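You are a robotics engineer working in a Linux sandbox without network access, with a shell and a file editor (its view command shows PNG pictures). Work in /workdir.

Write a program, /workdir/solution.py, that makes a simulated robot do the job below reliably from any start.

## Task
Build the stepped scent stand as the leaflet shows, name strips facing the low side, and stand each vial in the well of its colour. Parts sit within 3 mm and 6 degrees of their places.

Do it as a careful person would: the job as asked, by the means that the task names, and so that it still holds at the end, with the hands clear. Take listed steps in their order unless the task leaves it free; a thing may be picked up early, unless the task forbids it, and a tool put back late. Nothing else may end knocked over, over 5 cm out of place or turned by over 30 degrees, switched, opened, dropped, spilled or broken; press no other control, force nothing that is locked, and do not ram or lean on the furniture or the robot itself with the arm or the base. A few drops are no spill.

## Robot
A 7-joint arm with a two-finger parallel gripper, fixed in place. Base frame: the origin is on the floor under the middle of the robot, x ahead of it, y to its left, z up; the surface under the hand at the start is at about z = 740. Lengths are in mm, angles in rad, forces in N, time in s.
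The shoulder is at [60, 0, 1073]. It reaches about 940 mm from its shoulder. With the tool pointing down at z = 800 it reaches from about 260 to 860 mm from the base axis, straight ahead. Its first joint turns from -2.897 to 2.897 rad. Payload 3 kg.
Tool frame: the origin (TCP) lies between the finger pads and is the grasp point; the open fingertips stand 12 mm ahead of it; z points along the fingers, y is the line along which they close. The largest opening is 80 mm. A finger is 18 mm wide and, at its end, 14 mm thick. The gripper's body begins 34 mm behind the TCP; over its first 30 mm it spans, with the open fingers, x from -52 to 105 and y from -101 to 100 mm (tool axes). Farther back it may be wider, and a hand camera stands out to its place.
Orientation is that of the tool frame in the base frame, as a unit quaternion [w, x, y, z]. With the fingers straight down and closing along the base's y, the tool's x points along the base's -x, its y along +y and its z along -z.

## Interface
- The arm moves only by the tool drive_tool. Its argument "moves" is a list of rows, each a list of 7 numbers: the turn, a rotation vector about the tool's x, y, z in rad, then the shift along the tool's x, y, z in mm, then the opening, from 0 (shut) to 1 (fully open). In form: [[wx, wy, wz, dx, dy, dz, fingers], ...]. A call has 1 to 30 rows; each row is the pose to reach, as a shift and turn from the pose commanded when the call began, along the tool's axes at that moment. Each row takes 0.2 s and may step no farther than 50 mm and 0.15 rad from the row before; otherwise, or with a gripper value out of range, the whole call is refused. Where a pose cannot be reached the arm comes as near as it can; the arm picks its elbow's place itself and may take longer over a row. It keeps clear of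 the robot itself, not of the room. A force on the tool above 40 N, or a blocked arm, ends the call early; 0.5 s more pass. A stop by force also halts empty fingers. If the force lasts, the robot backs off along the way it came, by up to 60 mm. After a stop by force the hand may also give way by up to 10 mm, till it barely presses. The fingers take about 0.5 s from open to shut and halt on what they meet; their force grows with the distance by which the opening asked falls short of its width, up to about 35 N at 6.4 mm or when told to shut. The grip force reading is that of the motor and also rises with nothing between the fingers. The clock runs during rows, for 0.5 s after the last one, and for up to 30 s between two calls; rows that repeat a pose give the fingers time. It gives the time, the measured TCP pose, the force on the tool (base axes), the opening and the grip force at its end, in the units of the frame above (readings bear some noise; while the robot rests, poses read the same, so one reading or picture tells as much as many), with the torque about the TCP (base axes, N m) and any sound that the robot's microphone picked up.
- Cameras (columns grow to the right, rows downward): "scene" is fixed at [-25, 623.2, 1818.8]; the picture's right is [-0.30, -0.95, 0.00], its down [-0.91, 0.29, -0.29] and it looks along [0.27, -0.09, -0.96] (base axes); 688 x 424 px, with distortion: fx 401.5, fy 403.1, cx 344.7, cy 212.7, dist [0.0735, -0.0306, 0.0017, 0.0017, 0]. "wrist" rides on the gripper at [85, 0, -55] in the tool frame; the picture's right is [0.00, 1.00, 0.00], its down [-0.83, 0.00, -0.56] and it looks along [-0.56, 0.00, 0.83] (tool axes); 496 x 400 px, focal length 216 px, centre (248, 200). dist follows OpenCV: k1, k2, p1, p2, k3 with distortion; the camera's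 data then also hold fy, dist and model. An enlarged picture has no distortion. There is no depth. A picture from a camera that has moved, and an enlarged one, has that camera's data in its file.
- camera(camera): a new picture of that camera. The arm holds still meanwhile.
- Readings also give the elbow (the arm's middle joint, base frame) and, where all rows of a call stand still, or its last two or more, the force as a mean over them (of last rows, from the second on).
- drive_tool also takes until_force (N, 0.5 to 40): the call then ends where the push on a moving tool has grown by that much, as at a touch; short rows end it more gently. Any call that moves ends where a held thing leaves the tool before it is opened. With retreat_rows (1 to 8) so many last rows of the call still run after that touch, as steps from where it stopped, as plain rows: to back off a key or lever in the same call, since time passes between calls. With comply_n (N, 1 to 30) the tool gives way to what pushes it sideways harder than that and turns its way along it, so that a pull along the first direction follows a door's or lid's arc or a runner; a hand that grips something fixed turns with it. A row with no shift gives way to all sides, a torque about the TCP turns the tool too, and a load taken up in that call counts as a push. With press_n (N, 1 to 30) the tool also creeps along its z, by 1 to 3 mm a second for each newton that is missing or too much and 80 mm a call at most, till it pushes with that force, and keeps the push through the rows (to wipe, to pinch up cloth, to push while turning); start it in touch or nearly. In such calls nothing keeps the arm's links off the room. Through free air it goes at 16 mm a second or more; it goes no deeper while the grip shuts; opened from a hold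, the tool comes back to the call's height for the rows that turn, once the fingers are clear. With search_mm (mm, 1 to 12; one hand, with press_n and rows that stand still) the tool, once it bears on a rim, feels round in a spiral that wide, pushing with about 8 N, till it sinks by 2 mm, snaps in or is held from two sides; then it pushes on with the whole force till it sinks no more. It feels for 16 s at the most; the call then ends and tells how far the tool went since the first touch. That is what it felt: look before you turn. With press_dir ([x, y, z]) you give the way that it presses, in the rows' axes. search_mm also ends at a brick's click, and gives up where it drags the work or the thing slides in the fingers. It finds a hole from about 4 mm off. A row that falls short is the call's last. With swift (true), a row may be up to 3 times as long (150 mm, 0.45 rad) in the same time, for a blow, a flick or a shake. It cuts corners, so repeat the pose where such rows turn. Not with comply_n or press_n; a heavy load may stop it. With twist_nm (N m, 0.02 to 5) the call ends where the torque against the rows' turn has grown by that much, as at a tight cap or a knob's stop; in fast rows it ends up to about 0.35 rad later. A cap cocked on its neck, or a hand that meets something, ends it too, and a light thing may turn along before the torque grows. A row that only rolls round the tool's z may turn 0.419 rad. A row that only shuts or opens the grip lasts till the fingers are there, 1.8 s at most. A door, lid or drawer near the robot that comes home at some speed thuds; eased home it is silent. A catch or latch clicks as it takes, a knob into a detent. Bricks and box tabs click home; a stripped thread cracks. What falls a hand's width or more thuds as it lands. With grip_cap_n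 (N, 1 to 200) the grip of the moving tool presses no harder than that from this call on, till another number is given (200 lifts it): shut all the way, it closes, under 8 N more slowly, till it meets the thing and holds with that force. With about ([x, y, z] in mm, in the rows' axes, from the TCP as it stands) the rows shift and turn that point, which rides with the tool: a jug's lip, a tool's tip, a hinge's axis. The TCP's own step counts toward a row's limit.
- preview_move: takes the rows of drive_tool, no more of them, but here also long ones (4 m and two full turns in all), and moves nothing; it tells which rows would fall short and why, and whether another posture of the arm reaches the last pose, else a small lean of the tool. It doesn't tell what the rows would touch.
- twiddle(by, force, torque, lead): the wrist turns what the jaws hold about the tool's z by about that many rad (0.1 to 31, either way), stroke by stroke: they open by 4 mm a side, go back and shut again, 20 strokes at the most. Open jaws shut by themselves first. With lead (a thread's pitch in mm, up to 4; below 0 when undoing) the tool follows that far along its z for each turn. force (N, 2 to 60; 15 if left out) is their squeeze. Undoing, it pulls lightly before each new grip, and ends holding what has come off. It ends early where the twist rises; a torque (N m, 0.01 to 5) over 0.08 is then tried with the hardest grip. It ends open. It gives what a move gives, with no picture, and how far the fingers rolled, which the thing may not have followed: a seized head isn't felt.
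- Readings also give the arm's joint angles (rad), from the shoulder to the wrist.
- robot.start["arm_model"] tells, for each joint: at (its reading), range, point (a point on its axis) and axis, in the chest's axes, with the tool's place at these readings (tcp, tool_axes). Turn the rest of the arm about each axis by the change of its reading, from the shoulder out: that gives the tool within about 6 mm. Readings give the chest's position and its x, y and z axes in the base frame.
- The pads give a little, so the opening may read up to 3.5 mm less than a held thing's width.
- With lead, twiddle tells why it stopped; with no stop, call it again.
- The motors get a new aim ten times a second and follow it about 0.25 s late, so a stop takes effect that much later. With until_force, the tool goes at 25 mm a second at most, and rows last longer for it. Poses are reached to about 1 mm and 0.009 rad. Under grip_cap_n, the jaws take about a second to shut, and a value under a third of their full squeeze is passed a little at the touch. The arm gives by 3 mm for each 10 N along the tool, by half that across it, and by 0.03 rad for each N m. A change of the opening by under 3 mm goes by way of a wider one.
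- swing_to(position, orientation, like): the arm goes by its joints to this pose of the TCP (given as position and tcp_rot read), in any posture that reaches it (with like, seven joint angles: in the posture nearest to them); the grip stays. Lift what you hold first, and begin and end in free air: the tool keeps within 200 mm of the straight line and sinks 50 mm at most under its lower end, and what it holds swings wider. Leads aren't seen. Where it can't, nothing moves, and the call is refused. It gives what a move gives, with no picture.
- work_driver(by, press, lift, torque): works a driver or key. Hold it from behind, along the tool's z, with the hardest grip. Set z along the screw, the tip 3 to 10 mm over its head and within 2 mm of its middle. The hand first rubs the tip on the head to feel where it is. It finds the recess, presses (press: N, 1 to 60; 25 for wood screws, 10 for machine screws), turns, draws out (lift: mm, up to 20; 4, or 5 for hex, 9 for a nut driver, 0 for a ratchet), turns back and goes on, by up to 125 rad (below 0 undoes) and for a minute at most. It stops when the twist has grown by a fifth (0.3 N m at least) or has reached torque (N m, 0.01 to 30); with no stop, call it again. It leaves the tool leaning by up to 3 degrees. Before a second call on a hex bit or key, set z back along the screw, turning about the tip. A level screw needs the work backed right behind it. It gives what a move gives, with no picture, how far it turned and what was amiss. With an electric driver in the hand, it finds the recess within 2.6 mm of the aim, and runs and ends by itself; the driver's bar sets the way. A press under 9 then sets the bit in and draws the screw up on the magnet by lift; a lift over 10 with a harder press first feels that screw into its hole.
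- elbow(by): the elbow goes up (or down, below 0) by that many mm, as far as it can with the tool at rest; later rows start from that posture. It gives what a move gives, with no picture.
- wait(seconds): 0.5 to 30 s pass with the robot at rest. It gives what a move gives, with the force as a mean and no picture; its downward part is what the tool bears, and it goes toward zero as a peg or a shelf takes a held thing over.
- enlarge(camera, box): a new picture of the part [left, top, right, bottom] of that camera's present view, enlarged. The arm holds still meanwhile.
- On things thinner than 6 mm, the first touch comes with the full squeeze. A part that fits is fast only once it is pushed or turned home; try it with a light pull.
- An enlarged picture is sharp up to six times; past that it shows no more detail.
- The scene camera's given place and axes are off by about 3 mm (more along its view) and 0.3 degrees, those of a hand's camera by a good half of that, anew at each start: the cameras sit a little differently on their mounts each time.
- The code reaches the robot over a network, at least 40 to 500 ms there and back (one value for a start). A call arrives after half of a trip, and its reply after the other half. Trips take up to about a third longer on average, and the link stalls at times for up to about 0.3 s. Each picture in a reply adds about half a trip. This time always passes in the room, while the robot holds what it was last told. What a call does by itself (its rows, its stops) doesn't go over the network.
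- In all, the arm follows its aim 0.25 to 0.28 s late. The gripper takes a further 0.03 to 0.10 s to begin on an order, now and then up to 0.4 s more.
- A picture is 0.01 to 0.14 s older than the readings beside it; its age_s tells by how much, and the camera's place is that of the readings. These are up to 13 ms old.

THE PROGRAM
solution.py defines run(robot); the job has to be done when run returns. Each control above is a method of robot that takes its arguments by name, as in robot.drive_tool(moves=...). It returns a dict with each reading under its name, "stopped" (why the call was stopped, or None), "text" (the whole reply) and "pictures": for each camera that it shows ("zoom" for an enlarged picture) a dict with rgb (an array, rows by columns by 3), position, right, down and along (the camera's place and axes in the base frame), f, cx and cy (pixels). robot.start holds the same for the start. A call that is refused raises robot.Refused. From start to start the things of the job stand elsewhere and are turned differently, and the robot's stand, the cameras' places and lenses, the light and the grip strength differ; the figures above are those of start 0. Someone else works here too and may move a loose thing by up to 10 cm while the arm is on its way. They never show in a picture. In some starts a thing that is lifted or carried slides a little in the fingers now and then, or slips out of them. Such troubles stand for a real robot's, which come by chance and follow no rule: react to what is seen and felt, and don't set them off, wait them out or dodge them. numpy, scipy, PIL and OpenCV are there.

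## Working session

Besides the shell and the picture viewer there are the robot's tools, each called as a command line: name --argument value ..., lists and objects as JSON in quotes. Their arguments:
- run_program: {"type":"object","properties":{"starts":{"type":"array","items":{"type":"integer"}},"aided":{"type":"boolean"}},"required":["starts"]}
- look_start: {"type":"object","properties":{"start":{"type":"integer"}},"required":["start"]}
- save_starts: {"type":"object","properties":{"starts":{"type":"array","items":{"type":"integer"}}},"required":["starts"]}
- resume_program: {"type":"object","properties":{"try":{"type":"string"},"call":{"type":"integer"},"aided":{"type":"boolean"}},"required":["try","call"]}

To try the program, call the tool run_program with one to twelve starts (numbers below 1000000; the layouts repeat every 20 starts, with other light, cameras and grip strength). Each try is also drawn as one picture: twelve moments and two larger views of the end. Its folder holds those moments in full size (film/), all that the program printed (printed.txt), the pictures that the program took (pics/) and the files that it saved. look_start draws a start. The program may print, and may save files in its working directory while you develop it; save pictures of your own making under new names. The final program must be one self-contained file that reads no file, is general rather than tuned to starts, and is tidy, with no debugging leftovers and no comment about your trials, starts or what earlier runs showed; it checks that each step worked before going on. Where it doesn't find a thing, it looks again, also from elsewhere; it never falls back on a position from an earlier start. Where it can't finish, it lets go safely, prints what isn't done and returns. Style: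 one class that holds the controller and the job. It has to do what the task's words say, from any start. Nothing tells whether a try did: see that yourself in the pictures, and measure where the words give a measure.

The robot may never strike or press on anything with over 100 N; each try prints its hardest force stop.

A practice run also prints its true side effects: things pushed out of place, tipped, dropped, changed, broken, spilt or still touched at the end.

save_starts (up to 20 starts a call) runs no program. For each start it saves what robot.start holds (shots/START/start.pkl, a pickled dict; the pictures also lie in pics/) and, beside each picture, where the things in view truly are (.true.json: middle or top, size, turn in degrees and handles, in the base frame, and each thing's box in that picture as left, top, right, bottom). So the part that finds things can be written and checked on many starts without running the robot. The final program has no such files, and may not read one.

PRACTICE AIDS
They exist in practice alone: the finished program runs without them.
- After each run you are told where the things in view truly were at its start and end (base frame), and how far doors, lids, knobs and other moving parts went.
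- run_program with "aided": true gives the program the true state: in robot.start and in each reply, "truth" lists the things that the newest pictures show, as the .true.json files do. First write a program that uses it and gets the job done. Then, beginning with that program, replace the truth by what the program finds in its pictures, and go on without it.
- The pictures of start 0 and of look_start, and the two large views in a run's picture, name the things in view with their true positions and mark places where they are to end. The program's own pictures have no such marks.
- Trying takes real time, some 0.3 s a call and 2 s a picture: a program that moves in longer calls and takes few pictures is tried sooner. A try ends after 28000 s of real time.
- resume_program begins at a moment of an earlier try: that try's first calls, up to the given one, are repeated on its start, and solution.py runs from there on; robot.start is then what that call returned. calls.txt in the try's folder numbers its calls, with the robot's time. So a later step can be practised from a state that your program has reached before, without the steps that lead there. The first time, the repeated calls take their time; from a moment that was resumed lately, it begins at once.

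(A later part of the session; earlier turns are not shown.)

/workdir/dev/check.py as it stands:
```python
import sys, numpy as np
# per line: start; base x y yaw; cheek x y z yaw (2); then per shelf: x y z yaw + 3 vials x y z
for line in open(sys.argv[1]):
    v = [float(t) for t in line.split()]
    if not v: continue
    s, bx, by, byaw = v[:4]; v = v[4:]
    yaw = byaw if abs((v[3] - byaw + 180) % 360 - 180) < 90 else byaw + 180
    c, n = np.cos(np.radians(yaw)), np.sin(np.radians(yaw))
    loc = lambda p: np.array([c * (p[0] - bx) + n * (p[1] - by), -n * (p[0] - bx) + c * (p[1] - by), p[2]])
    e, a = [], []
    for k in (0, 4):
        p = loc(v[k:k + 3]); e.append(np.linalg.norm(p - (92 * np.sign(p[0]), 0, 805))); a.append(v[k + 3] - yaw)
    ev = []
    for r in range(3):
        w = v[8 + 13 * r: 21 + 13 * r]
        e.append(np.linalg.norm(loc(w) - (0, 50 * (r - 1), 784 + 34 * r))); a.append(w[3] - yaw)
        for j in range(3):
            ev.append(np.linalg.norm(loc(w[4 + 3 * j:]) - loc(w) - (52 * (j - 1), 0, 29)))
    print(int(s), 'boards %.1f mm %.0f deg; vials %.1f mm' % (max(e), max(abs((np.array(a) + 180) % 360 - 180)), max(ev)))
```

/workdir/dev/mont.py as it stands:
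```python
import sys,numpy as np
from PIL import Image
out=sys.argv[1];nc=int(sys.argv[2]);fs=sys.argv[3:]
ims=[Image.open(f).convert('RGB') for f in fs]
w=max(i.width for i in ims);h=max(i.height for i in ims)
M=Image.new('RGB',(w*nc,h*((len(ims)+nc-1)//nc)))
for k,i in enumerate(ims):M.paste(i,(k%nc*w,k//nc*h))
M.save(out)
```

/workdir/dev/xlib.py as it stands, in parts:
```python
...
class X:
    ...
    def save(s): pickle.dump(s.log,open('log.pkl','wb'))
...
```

run_program --starts '[310,311,312,313,314,315,316,317,318,319]'

```text
start 310: the program ran to its end; ended at 588 s after 385 calls; force stops 0; side effects: none; picture: runs/041_start310/film.png
truly, at the start (base frame, mm): slotted base middle [324.0, 427.0, 751.0], turned 120.0 degrees; stepped cheek middle [590.0, 416.0, 799.0], turned -43.0 degrees; stepped cheek middle [637.0, 372.0, 799.0], turned -43.0 degrees; base note shelf middle [212.0, 690.0, 748.0], turned 48.0 degrees; brown scent vial middle [588.0, 163.0, 772.0], turned 34.0 degrees; red scent vial middle [542.0, 617.0, 772.0], turned 144.0 degrees; black scent vial middle [423.0, 267.0, 772.0], turned 172.0 degrees; heart note shelf middle [205.0, 830.0, 748.0], turned -138.0 degrees; pink scent vial middle [462.0, 609.0, 772.0], turned -43.0 degrees; purple scent vial middle [521.0, 442.0, 772.0], turned -36.0 degrees; blue scent vial middle [553.0, 203.0, 772.0], turned 107.0 degrees; top note shelf middle [251.0, 619.0, 748.0], turned 48.0 degrees; yellow scent vial middle [711.0, 352.0, 772.0], turned -95.0 degrees; orange scent vial middle [425.0, 201.0, 772.0], turned 156.0 degrees; green scent vial middle [507.0, 332.0, 772.0], turned 115.0 degrees
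truly, at the end (base frame, mm): slotted base middle [324.0, 427.0, 751.0], turned 121.0 degrees; stepped cheek middle [370.0, 348.0, 805.0], turned 121.0 degrees; stepped cheek middle [277.0, 506.0, 805.0], turned 121.0 degrees; base note shelf middle [366.0, 452.0, 784.0], turned 121.0 degrees; brown scent vial middle [392.0, 407.0, 813.0], turned 65.0 degrees; red scent vial middle [366.0, 452.0, 813.0], turned -50.0 degrees; black scent vial middle [339.0, 497.0, 813.0], turned -157.0 degrees; heart note shelf middle [324.0, 427.0, 818.0], turned 121.0 degrees; pink scent vial middle [350.0, 382.0, 847.0], turned -72.0 degrees; purple scent vial middle [325.0, 427.0, 847.0], turned -50.0 degrees; blue scent vial middle [298.0, 473.0, 847.0], turned 138.0 degrees; top note shelf middle [281.0, 402.0, 852.0], turned 121.0 degrees; yellow scent vial middle [307.0, 358.0, 881.0], turned -65.0 degrees; orange scent vial middle [281.0, 403.0, 881.0], turned -174.0 degrees; green scent vial middle [255.0, 447.0, 881.0], turned 146.0 degrees
The stand is built and filled.

start 311: the program ran to its end; ended at 746 s after 402 calls; force stops 0; side effects: none; picture: runs/041_start311/film.png
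truly, at the start (base frame, mm): slotted base middle [593.0, 394.0, 751.0], turned -67.0 degrees; stepped cheek middle [722.0, 241.0, 799.0], turned -54.0 degrees; stepped cheek middle [760.0, 189.0, 799.0], turned -54.0 degrees; base note shelf middle [391.0, 577.0, 748.0], turned 45.0 degrees; brown scent vial middle [455.0, 235.0, 772.0], turned 168.0 degrees; red scent vial middle [411.0, 287.0, 772.0], turned 114.0 degrees; black scent vial middle [720.0, 48.0, 772.0], turned -42.0 degrees; heart note shelf middle [288.0, 619.0, 748.0], turned -118.0 degrees; pink scent vial middle [845.0, 176.0, 772.0], turned -80.0 degrees; purple scent vial middle [608.0, 62.0, 772.0], turned -92.0 degrees; blue scent vial middle [513.0, 146.0, 772.0], turned 112.0 degrees; top note shelf middle [366.0, 440.0, 748.0], turned 40.0 degrees; yellow scent vial middle [441.0, 169.0, 772.0], turned -114.0 degrees; orange scent vial middle [555.0, 178.0, 772.0], turned -177.0 degrees; green scent vial middle [664.0, -26.0, 772.0], turned 128.0 degrees
truly, at the end (base frame, mm): slotted base middle [593.0, 394.0, 751.0], turned -67.0 degrees; stepped cheek middle [558.0, 479.0, 805.0], turned -67.0 degrees; stepped cheek middle [629.0, 309.0, 805.0], turned -67.0 degrees; base note shelf middle [548.0, 374.0, 784.0], turned -67.0 degrees; brown scent vial middle [528.0, 422.0, 813.0], turned -4.0 degrees; red scent vial middle [548.0, 375.0, 813.0], turned -59.0 degrees; black scent vial middle [568.0, 327.0, 813.0], turned -19.0 degrees; heart note shelf middle [594.0, 394.0, 818.0], turned -67.0 degrees; pink scent vial middle [573.0, 442.0, 847.0], turned -57.0 degrees; purple scent vial middle [593.0, 394.0, 847.0], turned 111.0 degrees; blue scent vial middle [615.0, 346.0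, 847.0], turned -60.0 degrees; top note shelf middle [640.0, 413.0, 852.0], turned -67.0 degrees; yellow scent vial middle [620.0, 462.0, 881.0], turned -107.0 degrees; orange scent vial middle [641.0, 414.0, 881.0], turned -154.0 degrees; green scent vial middle [661.0, 366.0, 881.0], turned 165.0 degrees; cheek rack middle [741.0, 215.0, 749.0], turned -54.0 degrees
At the heart note shelf: not seen where it was: heart note shelf.
The stand is built and filled.

start 312: the program ran to its end; ended at 904 s after 450 calls; force stops 0; side effects: none; picture: runs/041_start312/film.png
truly, at the start (base frame, mm): slotted base middle [402.0, 570.0, 751.0], turned 87.0 degrees; stepped cheek middle [582.0, 662.0, 799.0], turned 1.0 degrees; stepped cheek middle [646.0, 663.0, 799.0], turned 1.0 degrees; base note shelf middle [174.0, 544.0, 748.0], turned -97.0 degrees; brown scent vial middle [648.0, 421.0, 772.0], turned 85.0 degrees; red scent vial middle [654.0, 475.0, 772.0], turned -20.0 degrees; black scent vial middle [527.0, 464.0, 772.0], turned 96.0 degrees; heart note shelf middle [-4.0, 505.0, 748.0], turned 76.0 degrees; pink scent vial middle [520.0, 768.0, 772.0], turned 159.0 degrees; purple scent vial middle [384.0, 725.0, 772.0], turned 169.0 degrees; blue scent vial middle [640.0, 523.0, 772.0], turned -121.0 degrees; top note shelf middle [260.0, 565.0, 748.0], turned -94.0 degrees; yellow scent vial middle [426.0, 402.0, 772.0], turned -70.0 degrees; orange scent vial middle [764.0, 441.0, 772.0], turned -11.0 degrees; green scent vial middle [331.0, 420.0, 772.0], turned 17.0 degrees
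truly, at the end (base frame, mm): slotted base middle [402.0, 570.0, 751.0], turned 87.0 degrees; stepped cheek middle [397.0, 478.0, 805.0], turned -93.0 degrees; stepped cheek middle [408.0, 662.0, 805.0], turned -93.0 degrees; base note shelf middle [352.0, 573.0, 784.0], turned -94.0 degrees; brown scent vial middle [355.0, 625.0, 813.0], turned 51.0 degrees; red scent vial middle [352.0, 574.0, 813.0], turned -68.0 degrees; black scent vial middle [349.0, 521.0, 813.0], turned -12.0 degrees; heart note shelf middle [402.0, 570.0, 818.0], turned -94.0 degrees; pink scent vial middle [406.0, 622.0, 847.0], turned -174.0 degrees; purple scent vial middle [403.0, 570.0, 847.0], turned -105.0 degrees; blue scent vial middle [400.0, 518.0, 847.0], turned -5.0 degrees; top note shelf middle [452.0, 567.0, 852.0], turned -94.0 degrees; yellow scent vial middle [456.0, 620.0, 881.0], turned 46.0 degrees; orange scent vial middle [452.0, 568.0, 881.0], turned 15.0 degrees; green scent vial middle [448.0, 516.0, 881.0], turned 14.0 degrees; cheek rack middle [614.0, 663.0, 749.0], turned 1.0 degrees
At the base note shelf: not seen where it was: base note shelf.
The stand is built and filled.

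start 313: the program ran to its end; ended at 636 s after 418 calls; force stops 0; side effects: none; picture: runs/041_start313/film.png
truly, at the start (base frame, mm): slotted base middle [655.0, 245.0, 751.0], turned -97.0 degrees; stepped cheek middle [734.0, 34.0, 799.0], turned -83.0 degrees; stepped cheek middle [742.0, -30.0, 799.0], turned -83.0 degrees; base note shelf middle [650.0, 510.0, 748.0], turned 9.0 degrees; brown scent vial middle [635.0, -95.0, 772.0], turned -118.0 degrees; red scent vial middle [614.0, 32.0, 772.0], turned -166.0 degrees; black scent vial middle [480.0, 258.0, 772.0], turned 164.0 degrees; heart note shelf middle [621.0, 603.0, 748.0], turned -2.0 degrees; pink scent vial middle [517.0, 315.0, 772.0], turned 83.0 degrees; purple scent vial middle [482.0, 117.0, 772.0], turned 155.0 degrees; blue scent vial middle [549.0, 1.0, 772.0], turned 6.0 degrees; top note shelf middle [604.0, 415.0, 748.0], turned 0.0 degrees; yellow scent vial middle [830.0, 120.0, 772.0], turned 0.0 degrees; orange scent vial middle [571.0, -84.0, 772.0], turned 46.0 degrees; green scent vial middle [495.0, 24.0, 772.0], turned 65.0 degrees
truly, at the end (base frame, mm): slotted base middle [655.0, 245.0, 751.0], turned -97.0 degrees; stepped cheek middle [644.0, 154.0, 805.0], turned -97.0 degrees; stepped cheek middle [666.0, 336.0, 805.0], turned -97.0 degrees; base note shelf middle [606.0, 251.0, 784.0], turned -97.0 degrees; brown scent vial middle [613.0, 302.0, 813.0], turned 85.0 degrees; red scent vial middle [606.0, 250.0, 813.0], turned 52.0 degrees; black scent vial middle [600.0, 199.0, 813.0], turned -38.0 degrees; heart note shelf middle [655.0, 245.0, 818.0], turned -97.0 degrees; pink scent vial middle [660.0, 297.0, 847.0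], turned -134.0 degrees; purple scent vial middle [654.0, 246.0, 847.0], turned -46.0 degrees; blue scent vial middle [648.0, 194.0, 847.0], turned 179.0 degrees; top note shelf middle [705.0, 239.0, 852.0], turned -97.0 degrees; yellow scent vial middle [712.0, 292.0, 881.0], turned 9.0 degrees; orange scent vial middle [705.0, 240.0, 881.0], turned 84.0 degrees; green scent vial middle [700.0, 188.0, 881.0], turned 88.0 degrees; leaflet middle [951.0, 369.0, 873.0], turned -92.0 degrees
The stand is built and filled.

start 314: the program ran to its end; ended at 690 s after 392 calls; force stops 0; side effects: none; picture: runs/041_start314/film.png
truly, at the start (base frame, mm): slotted base middle [379.0, 532.0, 751.0], turned -52.0 degrees; stepped cheek middle [556.0, 365.0, 799.0], turned -45.0 degrees; stepped cheek middle [601.0, 319.0, 799.0], turned -45.0 degrees; base note shelf middle [320.0, 748.0, 748.0], turned 38.0 degrees; brown scent vial middle [495.0, 380.0, 772.0], turned 34.0 degrees; red scent vial middle [474.0, 262.0, 772.0], turned -10.0 degrees; black scent vial middle [652.0, 265.0, 772.0], turned -53.0 degrees; heart note shelf middle [61.0, 735.0, 748.0], turned -131.0 degrees; pink scent vial middle [344.0, 302.0, 772.0], turned 118.0 degrees; purple scent vial middle [516.0, 178.0, 772.0], turned 3.0 degrees; blue scent vial middle [578.0, 167.0, 772.0], turned -172.0 degrees; top note shelf middle [223.0, 434.0, 748.0], turned 137.0 degrees; yellow scent vial middle [539.0, 454.0, 772.0], turned -125.0 degrees; orange scent vial middle [607.0, 209.0, 772.0], turned -112.0 degrees; green scent vial middle [407.0, 330.0, 772.0], turned -91.0 degrees; cheek rack middle [579.0, 342.0, 749.0], turned -45.0 degrees
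truly, at the end (base frame, mm): slotted base middle [379.0, 531.0, 751.0], turned -52.0 degrees; stepped cheek middle [436.0, 459.0, 805.0], turned 128.0 degrees; stepped cheek middle [322.0, 604.0, 805.0], turned 128.0 degrees; base note shelf middle [418.0, 562.0, 784.0], turned 128.0 degrees; brown scent vial middle [450.0, 520.0, 813.0], turned 73.0 degrees; red scent vial middle [418.0, 561.0, 813.0], turned 14.0 degrees; black scent vial middle [386.0, 602.0, 813.0], turned 136.0 degrees; heart note shelf middle [379.0, 532.0, 818.0], turned 128.0 degrees; pink scent vial middle [411.0, 491.0, 847.0], turned 113.0 degrees; purple scent vial middle [380.0, 532.0, 847.0], turned 27.0 degrees; blue scent vial middle [347.0, 573.0, 847.0], turned -149.0 degrees; top note shelf middle [340.0, 501.0, 852.0], turned 128.0 degrees; yellow scent vial middle [371.0, 461.0, 881.0], turned -102.0 degrees; orange scent vial middle [339.0, 502.0, 881.0], turned -58.0 degrees; green scent vial middle [308.0, 542.0, 881.0], turned -82.0 degrees; leaflet middle [631.0, 680.0, 873.0], turned -40.0 degrees
The stand is built and filled.

start 315: the program ran to its end; ended at 671 s after 402 calls; force stops 0; side effects: none; picture: runs/041_start315/film.png
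truly, at the start (base frame, mm): slotted base middle [543.0, 382.0, 751.0], turned -52.0 degrees; stepped cheek middle [782.0, 265.0, 799.0], turned -49.0 degrees; stepped cheek middle [824.0, 217.0, 799.0], turned -49.0 degrees; base note shelf middle [398.0, 596.0, 748.0], turned 46.0 degrees; brown scent vial middle [755.0, 397.0, 772.0], turned -171.0 degrees; red scent vial middle [447.0, 264.0, 772.0], turned 179.0 degrees; black scent vial middle [755.0, 100.0, 772.0], turned -56.0 degrees; heart note shelf middle [289.0, 620.0, 748.0], turned 48.0 degrees; pink scent vial middle [625.0, 85.0, 772.0], turned 142.0 degrees; purple scent vial middle [801.0, 112.0, 772.0], turned -127.0 degrees; blue scent vial middle [587.0, 109.0, 772.0], turned 109.0 degrees; top note shelf middle [392.0, 486.0, 748.0], turned 47.0 degrees; yellow scent vial middle [716.0, 309.0, 772.0], turned 110.0 degrees; orange scent vial middle [556.0, 155.0, 772.0], turned 138.0 degrees; green scent vial middle [497.0, 201.0, 772.0], turned -103.0 degrees
truly, at the end (base frame, mm): slotted base middle [543.0, 382.0, 751.0], turned -52.0 degrees; stepped cheek middle [487.0, 455.0, 805.0], turned -52.0 degrees; stepped cheek middle [600.0, 309.0, 805.0], turned -52.0 degrees; base note shelf middle [505.0, 351.0, 784.0], turned -52.0 degrees; brown scent vial middle [473.0, 392.0, 813.0], turned 165.0 degrees; red scent vial middle [505.0, 351.0, 813.0], turned 37.0 degrees; black scent vial middle [537.0, 310.0, 813.0], turned -34.0 degrees; heart note shelf middle [543.0, 382.0, 818.0], turned -52.0 degrees; pink scent vial middle [511.0, 422.0, 847.0], turned -15.0 degrees; purple scent vial middle [543.0, 381.0, 847.0], turned 74.0 degrees; blue scent vial middle [575.0, 341.0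, 847.0], turned -47.0 degrees; top note shelf middle [583.0, 413.0, 852.0], turned -52.0 degrees; yellow scent vial middle [551.0, 454.0, 881.0], turned -47.0 degrees; orange scent vial middle [583.0, 413.0, 881.0], turned 144.0 degrees; green scent vial middle [615.0, 372.0, 881.0], turned -94.0 degrees; leaflet middle [767.0, 614.0, 873.0], turned -53.0 degrees
The stand is built and filled.

start 316: the program ran to its end; ended at 725 s after 383 calls; force stops 0; side effects: none; picture: runs/041_start316/film.png
truly, at the start (base frame, mm): slotted base middle [582.0, 394.0, 751.0], turned -47.0 degrees; stepped cheek middle [764.0, 341.0, 799.0], turned -41.0 degrees; stepped cheek middle [812.0, 299.0, 799.0], turned -41.0 degrees; base note shelf middle [345.0, 572.0, 748.0], turned 23.0 degrees; brown scent vial middle [851.0, 219.0, 772.0], turned -57.0 degrees; red scent vial middle [615.0, 137.0, 772.0], turned -6.0 degrees; black scent vial middle [664.0, 216.0, 772.0], turned -143.0 degrees; heart note shelf middle [250.0, 695.0, 748.0], turned 54.0 degrees; pink scent vial middle [717.0, 191.0, 772.0], turned -99.0 degrees; purple scent vial middle [685.0, 484.0, 772.0], turned -59.0 degrees; blue scent vial middle [443.0, 220.0, 772.0], turned -164.0 degrees; top note shelf middle [461.0, 526.0, 748.0], turned 49.0 degrees; yellow scent vial middle [673.0, 107.0, 772.0], turned 143.0 degrees; orange scent vial middle [741.0, 65.0, 772.0], turned 165.0 degrees; green scent vial middle [890.0, 242.0, 772.0], turned -129.0 degrees
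truly, at the end (base frame, mm): slotted base middle [582.0, 394.0, 751.0], turned -47.0 degrees; stepped cheek middle [518.0, 461.0, 805.0], turned 133.0 degrees; stepped cheek middle [645.0, 327.0, 805.0], turned 133.0 degrees; base note shelf middle [618.0, 428.0, 784.0], turned 133.0 degrees; brown scent vial middle [653.0, 390.0, 813.0], turned 121.0 degrees; red scent vial middle [617.0, 427.0, 813.0], turned 37.0 degrees; black scent vial middle [581.0, 465.0, 813.0], turned -84.0 degrees; heart note shelf middle [582.0, 394.0, 818.0], turned 133.0 degrees; pink scent vial middle [618.0, 357.0, 847.0], turned -70.0 degrees; purple scent vial middle [583.0, 395.0, 847.0], turned -15.0 degrees; blue scent vial middle [547.0, 432.0, 847.0], turned -150.0 degrees; top note shelf middle [545.0, 359.0, 852.0], turned 134.0 degrees; yellow scent vial middle [582.0, 322.0, 881.0], turned 157.0 degrees; orange scent vial middle [545.0, 360.0, 881.0], turned -151.0 degrees; green scent vial middle [509.0, 397.0, 881.0], turned 65.0 degrees; cheek rack middle [788.0, 320.0, 749.0], turned -41.0 degrees
The stand is built and filled.

start 317: the program ran to its end; ended at 868 s after 508 calls; force stops 0; side effects: none; picture: runs/041_start317/film.png
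truly, at the start (base frame, mm): slotted base middle [549.0, 210.0, 751.0], turned 49.0 degrees; stepped cheek middle [791.0, 232.0, 799.0], turned -51.0 degrees; stepped cheek middle [831.0, 183.0, 799.0], turned -51.0 degrees; base note shelf middle [266.0, 539.0, 748.0], turned -132.0 degrees; brown scent vial middle [746.0, 30.0, 772.0], turned -157.0 degrees; red scent vial middle [810.0, 59.0, 772.0], turned 116.0 degrees; black scent vial middle [925.0, 150.0, 772.0], turned -34.0 degrees; heart note shelf middle [384.0, 402.0, 748.0], turned -17.0 degrees; pink scent vial middle [670.0, 117.0, 772.0], turned 177.0 degrees; purple scent vial middle [588.0, 416.0, 772.0], turned 82.0 degrees; blue scent vial middle [668.0, 27.0, 772.0], turned -101.0 degrees; top note shelf middle [687.0, 428.0, 748.0], turned 137.0 degrees; yellow scent vial middle [655.0, 335.0, 772.0], turned 175.0 degrees; orange scent vial middle [818.0, -5.0, 772.0], turned -84.0 degrees; green scent vial middle [898.0, 105.0, 772.0], turned -78.0 degrees
truly, at the end (base frame, mm): slotted base middle [549.0, 210.0, 751.0], turned 49.0 degrees; stepped cheek middle [489.0, 141.0, 805.0], turned 49.0 degrees; stepped cheek middle [610.0, 280.0, 805.0], turned 49.0 degrees; base note shelf middle [586.0, 178.0, 784.0], turned 49.0 degrees; brown scent vial middle [552.0, 139.0, 813.0], turned -18.0 degrees; red scent vial middle [586.0, 178.0, 813.0], turned -105.0 degrees; black scent vial middle [621.0, 217.0, 813.0], turned 166.0 degrees; heart note shelf middle [550.0, 210.0, 818.0], turned 49.0 degrees; pink scent vial middle [516.0, 171.0, 847.0], turned 121.0 degrees; purple scent vial middle [550.0, 210.0, 847.0], turned -5.0 degrees; blue scent vial middle [584.0, 249.0,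 847.0], turned -142.0 degrees; top note shelf middle [512.0, 243.0, 852.0], turned 49.0 degrees; yellow scent vial middle [478.0, 205.0, 881.0], turned 134.0 degrees; orange scent vial middle [512.0, 244.0, 881.0], turned -50.0 degrees; green scent vial middle [546.0, 283.0, 881.0], turned 95.0 degrees; cheek rack middle [811.0, 207.0, 749.0], turned -51.0 degrees
At the green vial: the green vial slipped out.
At the green vial: the fingers missed the green vial.
The stand is built and filled.

start 318: the program ran to its end; ended at 603 s after 384 calls; force stops 0; side effects: none; picture: runs/041_start318/film.png
truly, at the start (base frame, mm): slotted base middle [685.0, 448.0, 751.0], turned -40.0 degrees; stepped cheek middle [827.0, 350.0, 799.0], turned -47.0 degrees; stepped cheek middle [871.0, 303.0, 799.0], turned -47.0 degrees; base note shelf middle [332.0, 670.0, 748.0], turned 64.0 degrees; brown scent vial middle [673.0, 119.0, 772.0], turned -127.0 degrees; red scent vial middle [741.0, 254.0, 772.0], turned -137.0 degrees; black scent vial middle [625.0, 294.0, 772.0], turned 79.0 degrees; heart note shelf middle [535.0, 636.0, 748.0], turned 77.0 degrees; pink scent vial middle [754.0, 190.0, 772.0], turned -135.0 degrees; purple scent vial middle [548.0, 351.0, 772.0], turned 33.0 degrees; blue scent vial middle [675.0, 193.0, 772.0], turned 2.0 degrees; top note shelf middle [455.0, 330.0, 748.0], turned -57.0 degrees; yellow scent vial middle [808.0, 115.0, 772.0], turned -29.0 degrees; orange scent vial middle [572.0, 173.0, 772.0], turned -58.0 degrees; green scent vial middle [734.0, 32.0, 772.0], turned 106.0 degrees; votive middle [204.0, 713.0, 754.0], turned -45.0 degrees
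truly, at the end (base frame, mm): slotted base middle [685.0, 448.0, 751.0], turned -40.0 degrees; stepped cheek middle [614.0, 507.0, 805.0], turned -40.0 degrees; stepped cheek middle [756.0, 389.0, 805.0], turned -40.0 degrees; base note shelf middle [653.0, 410.0, 784.0], turned -40.0 degrees; brown scent vial middle [613.0, 444.0, 813.0], turned -107.0 degrees; red scent vial middle [653.0, 410.0, 813.0], turned -102.0 degrees; black scent vial middle [693.0, 378.0, 813.0], turned 115.0 degrees; heart note shelf middle [684.0, 448.0, 818.0], turned -40.0 degrees; pink scent vial middle [644.0, 481.0, 847.0], turned 66.0 degrees; purple scent vial middle [684.0, 448.0, 847.0], turned -141.0 degrees; blue scent vial middle [724.0, 415.0, 847.0], turned 37.0 degrees; top note shelf middle [717.0, 487.0, 852.0], turned -40.0 degrees; yellow scent vial middle [677.0, 520.0, 881.0], turned -9.0 degrees; orange scent vial middle [717.0, 487.0, 881.0], turned -67.0 degrees; green scent vial middle [758.0, 454.0, 881.0], turned 141.0 degrees; leaflet middle [787.0, 696.0, 873.0], turned -46.0 degrees
The stand is built and filled.

start 319: the program ran to its end; ended at 701 s after 411 calls; force stops 0; side effects: none; picture: runs/041_start319/film.png
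truly, at the start (base frame, mm): slotted base middle [693.0, 345.0, 751.0], turned -134.0 degrees; stepped cheek middle [787.0, 215.0, 799.0], turned -56.0 degrees; stepped cheek middle [823.0, 162.0, 799.0], turned -56.0 degrees; base note shelf middle [488.0, 484.0, 748.0], turned 57.0 degrees; brown scent vial middle [872.0, 326.0, 772.0], turned -26.0 degrees; red scent vial middle [882.0, 108.0, 772.0], turned 177.0 degrees; black scent vial middle [703.0, 84.0, 772.0], turned 164.0 degrees; heart note shelf middle [479.0, 664.0, 748.0], turned 52.0 degrees; pink scent vial middle [564.0, 169.0, 772.0], turned -6.0 degrees; purple scent vial middle [786.0, 25.0, 772.0], turned -118.0 degrees; blue scent vial middle [947.0, 79.0, 772.0], turned 52.0 degrees; top note shelf middle [572.0, 430.0, 748.0], turned 38.0 degrees; yellow scent vial middle [726.0, -2.0, 772.0], turned 30.0 degrees; orange scent vial middle [811.0, -45.0, 772.0], turned 79.0 degrees; green scent vial middle [666.0, 134.0, 772.0], turned 109.0 degrees
truly, at the end (base frame, mm): slotted base middle [693.0, 345.0, 751.0], turned -134.0 degrees; stepped cheek middle [756.0, 411.0, 805.0], turned 46.0 degrees; stepped cheek middle [628.0, 279.0, 805.0], turned 46.0 degrees; base note shelf middle [728.0, 311.0, 784.0], turned 46.0 degrees; brown scent vial middle [691.0, 274.0, 813.0], turned 95.0 degrees; red scent vial middle [727.0, 311.0, 813.0], turned -62.0 degrees; black scent vial middle [764.0, 348.0, 813.0], turned -60.0 degrees; heart note shelf middle [693.0, 345.0, 818.0], turned 46.0 degrees; pink scent vial middle [657.0, 308.0, 847.0], turned -65.0 degrees; purple scent vial middle [693.0, 346.0, 847.0], turned -162.0 degrees; blue scent vial middle [728.0, 383.0, 847.0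], turned 176.0 degrees; top note shelf middle [657.0, 380.0, 852.0], turned 46.0 degrees; yellow scent vial middle [621.0, 343.0, 881.0], turned 62.0 degrees; orange scent vial middle [657.0, 381.0, 881.0], turned 110.0 degrees; green scent vial middle [693.0, 418.0, 881.0], turned 129.0 degrees; leaflet middle [942.0, 447.0, 873.0], turned -45.0 degrees
The stand is built and filled.
```

```bash
cd /workdir && cat > dev/r041.txt <<'E'
310 324 427 121 370 348 805 121 277 506 805 121 366 452 784 121 392 407 813 366 452 813 339 497 813 324 427 818 121 350 382 847 325 427 847 298 473 847 281 402 852 121 307 358 881 281 403 881 255 447 881
311 593 394 -67 558 479 805 -67 629 309 805 -67 548 374 784 -67 528 422 813 548 375 813 568 327 813 594 394 818 -67 573 442 847 593 394 847 615 346 847 640 413 852 -67 620 462 881 641 414 881 661 366 881
312 402 570 87 397 478 805 -93 408 662 805 -93 352 573 784 -94 355 625 813 352 574 813 349 521 813 402 570 818 -94 406 622 847 403 570 847 400 518 847 452 567 852 -94 456 620 881 452 568 881 448 516 881
313 655 245 -97 644 154 805 -97 666 336 805 -97 606 251 784 -97 613 302 813 606 250 813 600 199 813 655 245 818 -97 660 297 847 654 246 847 648 194 847 705 239 852 -97 712 292 881 705 240 881 700 188 881
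314 379 531 -52 436 459 805 128 322 604 805 128 418 562 784 128 450 520 813 418 561 813 386 602 813 379 532 818 128 411 491 847 380 532 847 347 573 847 340 501 852 128 371 461 881 339 502 881 308 542 881
315 543 382 -52 487 455 805 -52 600 309 805 -52 505 351 784 -52 473 392 813 505 351 813 537 310 813 543 382 818 -52 511 422 847 543 381 847 575 341 847 583 413 852 -52 551 454 881 583 413 881 615 372 881
316 582 394 -47 518 461 805 133 645 327 805 133 618 428 784 133 653 390 813 617 427 813 581 465 813 582 394 818 133 618 357 847 583 395 847 547 432 847 545 359 852 134 582 322 881 545 360 881 509 397 881
317 549 210 49 489 141 805 49 610 280 805 49 586 178 784 49 552 139 813 586 178 813 621 217 813 550 210 818 49 516 171 847 550 210 847 584 249 847 512 243 852 49 478 205 881 512 244 881 546 283 881
318 685 448 -40 614 507 805 -40 756 389 805 -40 653 410 784 -40 613 444 813 653 410 813 693 378 813 684 448 818 -40 644 481 847 684 448 847 724 415 847 717 487 852 -40 677 520 881 717 487 881 758 454 881
319 693 345 -134 756 411 805 46 628 279 805 46 728 311 784 46 691 274 813 727 311 813 764 348 813 693 345 818 46 657 308 847 693 346 847 728 383 847 657 380 852 46 621 343 881 657 381 881 693 418 881
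E
python3 dev/check.py dev/r041.txt; python3 dev/mont.py view/a.png 4 $(for s in 310 311 312 313 314 315 316 317 318 319; do ls runs/041_start$s/pics/*.png | sort -V | tail -2 | head -1; done)
```

```text
310 boards 1.4 mm 0 deg; vials 1.6 mm
311 boards 1.1 mm 0 deg; vials 1.4 mm
312 boards 1.2 mm 1 deg; vials 1.7 mm
313 boards 0.6 mm 0 deg; vials 1.5 mm
314 boards 1.0 mm 0 deg; vials 1.4 mm
315 boards 1.4 mm 0 deg; vials 1.0 mm
316 boards 1.3 mm 1 deg; vials 1.8 mm
317 boards 1.1 mm 0 deg; vials 1.3 mm
318 boards 1.0 mm 0 deg; vials 1.4 mm
319 boards 1.2 mm 0 deg; vials 1.3 mm
```

View /workdir/view/a.png

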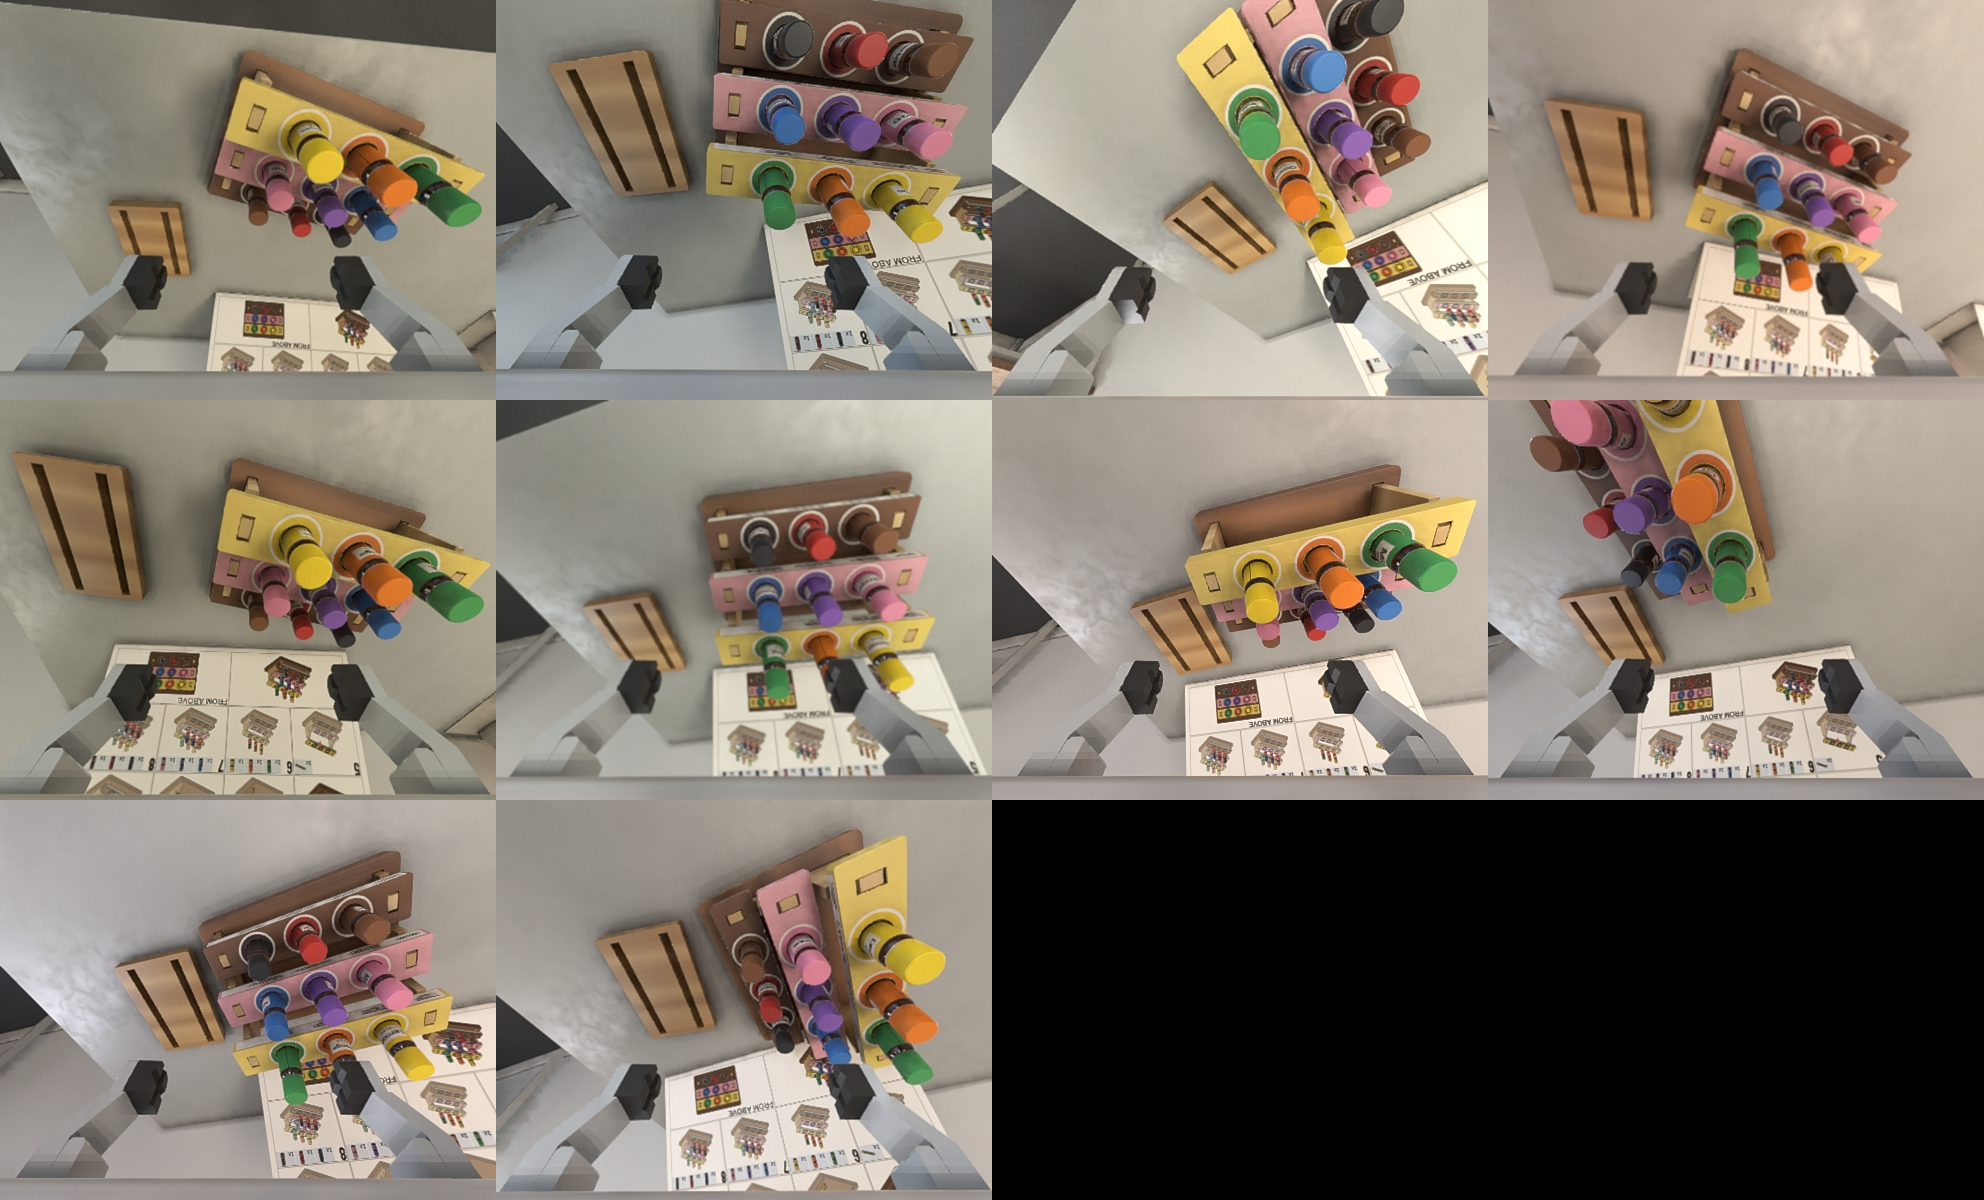

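View /workdir/runs/041_start317/film.png

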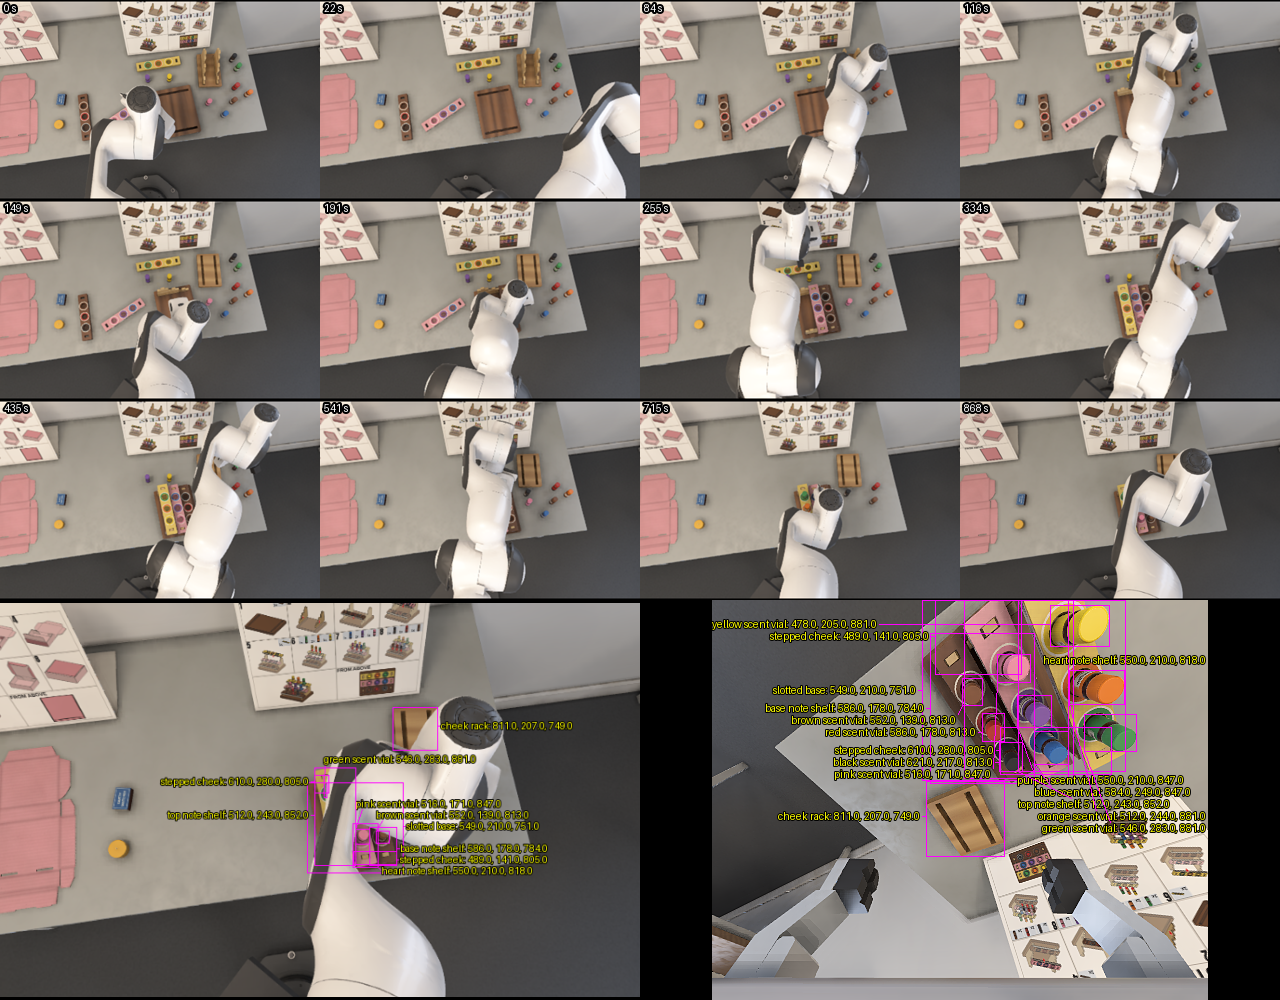

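```bash
cd /workdir && ls runs/041_start311/film; head -3 runs/041_start317/calls.txt | cut -c1-200; awk '{print}' runs/041_start317/calls.txt | grep -i camera | awk '{printf "%s:%s ", $1, $2}' | cut -c1-1500
```

```text
00_0s.png
01_23s.png
02_84s.png
03_111s.png
04_142s.png
05_179s.png
06_254s.png
07_316s.png
08_389s.png
09_479s.png
10_623s.png
11_746s.png
1 1.6 s drive_tool
2 5.0 s drive_tool
3 5.2 s camera
3:5.2 5:7.6 7:10.1 9:12.5 11:14.9 16:20.7 21:26.2 23:28.8 25:31.5 27:34.1 29:36.7 32:75.0 36:78.7 41:83.7 46:94.4 48:99.0 53:104.9 56:109.0 58:115.9 62:120.0 66:124.4 70:133.4 72:137.9 78:144.5 81:149.0 83:155.5 87:160.4 92:165.4 100:180.6 102:185.4 106:191.4 109:196.3 111:201.6 115:206.5 119:210.9 123:218.9 125:223.8 129:230.0 132:234.9 134:239.5 138:243.7 142:248.2 146:256.5 148:258.8 150:261.2 152:274.9 157:280.6 161:284.8 165:293.4 167:296.8 171:302.7 174:307.1 177:314.4 181:317.8 185:321.9 191:336.3 193:338.7 195:340.8 198:365.0 202:368.4 206:372.9 211:384.8 213:389.7 220:399.6 223:414.6 227:419.5 231:423.7 237:438.1 239:440.1 241:441.9 244:462.0 248:466.9 252:471.4 257:486.4 259:491.2 266:501.2 269:511.0 273:515.8 277:520.1 282:531.7 284:534.0 291:543.5 295:554.9 299:558.3 303:562.6 309:573.2 311:575.9 318:585.5 321:590.2 325:593.6 329:598.0 333:606.2 335:608.9 342:618.4 344:622.3 349:626.5 353:630.6 357:638.2 359:642.4 368:653.3 370:657.7 374:661.1 379:666.2 383:675.3 385:679.5 395:691.5 397:695.1 401:698.5 405:702.7 409:710.5 411:714.8 418:724.1 421:733.8 425:737.3 429:741.5 434:750.6 436:755.0 446:767.2 449:774.8 454:779.2 459:784.1 464:795.7 466:800.1 474:810.7 477:818.2 481:821.6 485:825.7 490:837.3 492:841.7 500:852.4 503:860.1 505:862.3 507:864.7 
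```

```bash
cd /workdir && python3 dev/mont.py view/a.png 4 runs/041_start317/pics/{185,191,206,223,231,237,252,277}_wrist.png && python3 dev/mont.py view/b.png 3 runs/041_start311/film/{01_23s,05_179s,06_254s}.png runs/041_start312/film/0{1,4,5}_*.png && python3 -c "
from PIL import Image
for n in 'ab':
    i=Image.open(f'view/{n}.png'); i.thumbnail((1500,1500)); i.save(f'view/{n}.png')"
```

```text
Traceback (most recent call last):
  File "/workdir/dev/mont.py", line 4, in <module>
    ims=[Image.open(f).convert('RGB') for f in fs]
         ~~~~~~~~~~^^^
FileNotFoundError: [Errno 2] No such file or directory: 'runs/041_start317/pics/185_wrist.png'
```

View /workdir/view/a.png

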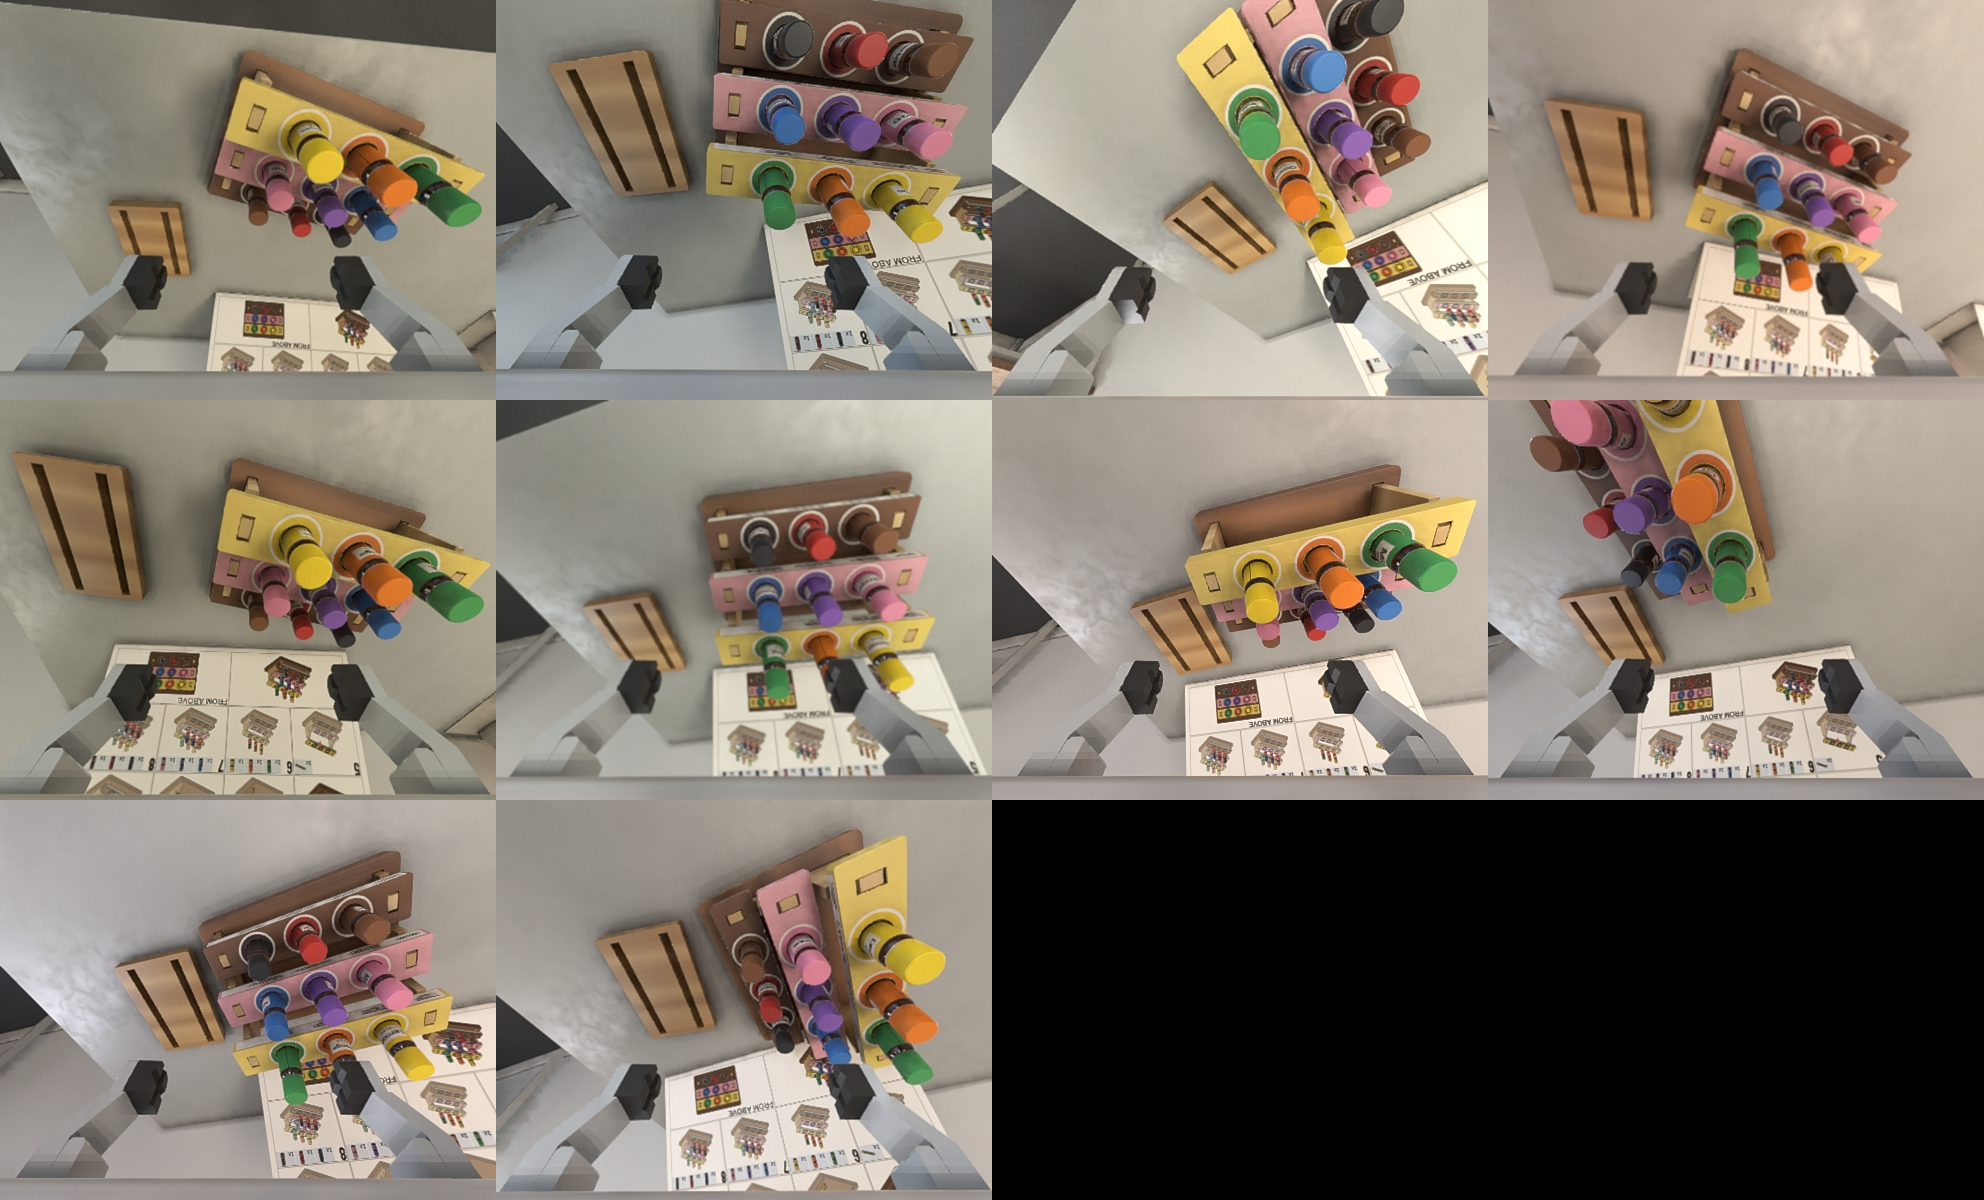

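View /workdir/view/b.png

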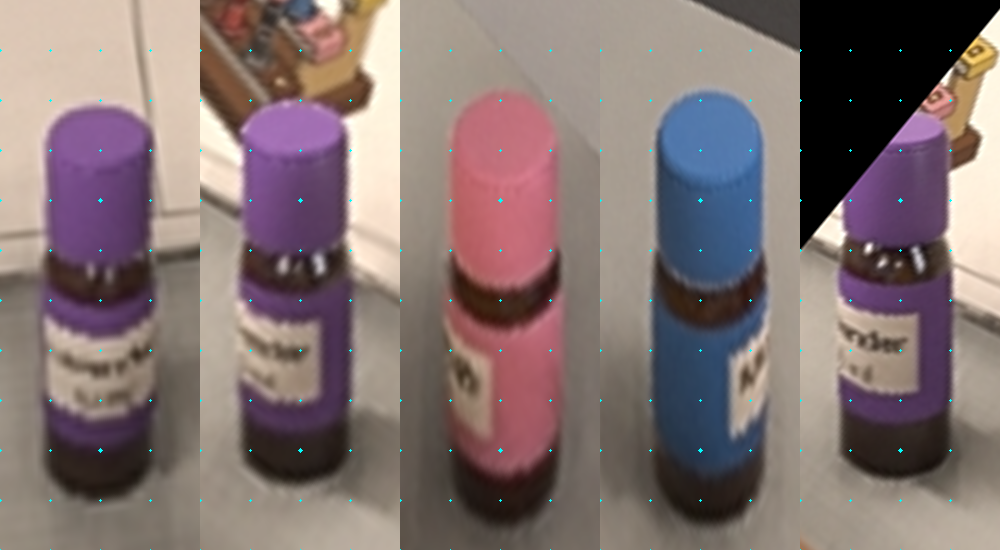

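```bash
cd /workdir && python3 - <<'E'
import glob, os
from PIL import Image
d='runs/041_start317'
calls=[int(l.split()[0]) for l in open(d+'/calls.txt') if 'camera' in l]
pics=sorted(glob.glob(d+'/pics/*_wrist.png'), key=lambda f:int(os.path.basename(f).split('_')[0]))
pics=pics[-len(calls):]
sel=[pics[calls.index(c)] for c in (185,191,206,223,231,237,252,277)]
M=Image.new('RGB',(4*372,600+2*232))
for k,f in enumerate(sel): M.paste(Image.open(f).resize((372,300)),(k%4*372,k//4*300))
for r,s in enumerate((311,312)):
    fl=sorted(glob.glob(f'runs/041_start{s}/film/*.png'))
    for c,k in enumerate((1,3,4,5)): M.paste(Image.open(fl[k]).resize((372,232)),(c*372,600+232*r))
M.save('view/c.png')
E
```

```text
(no output)
```

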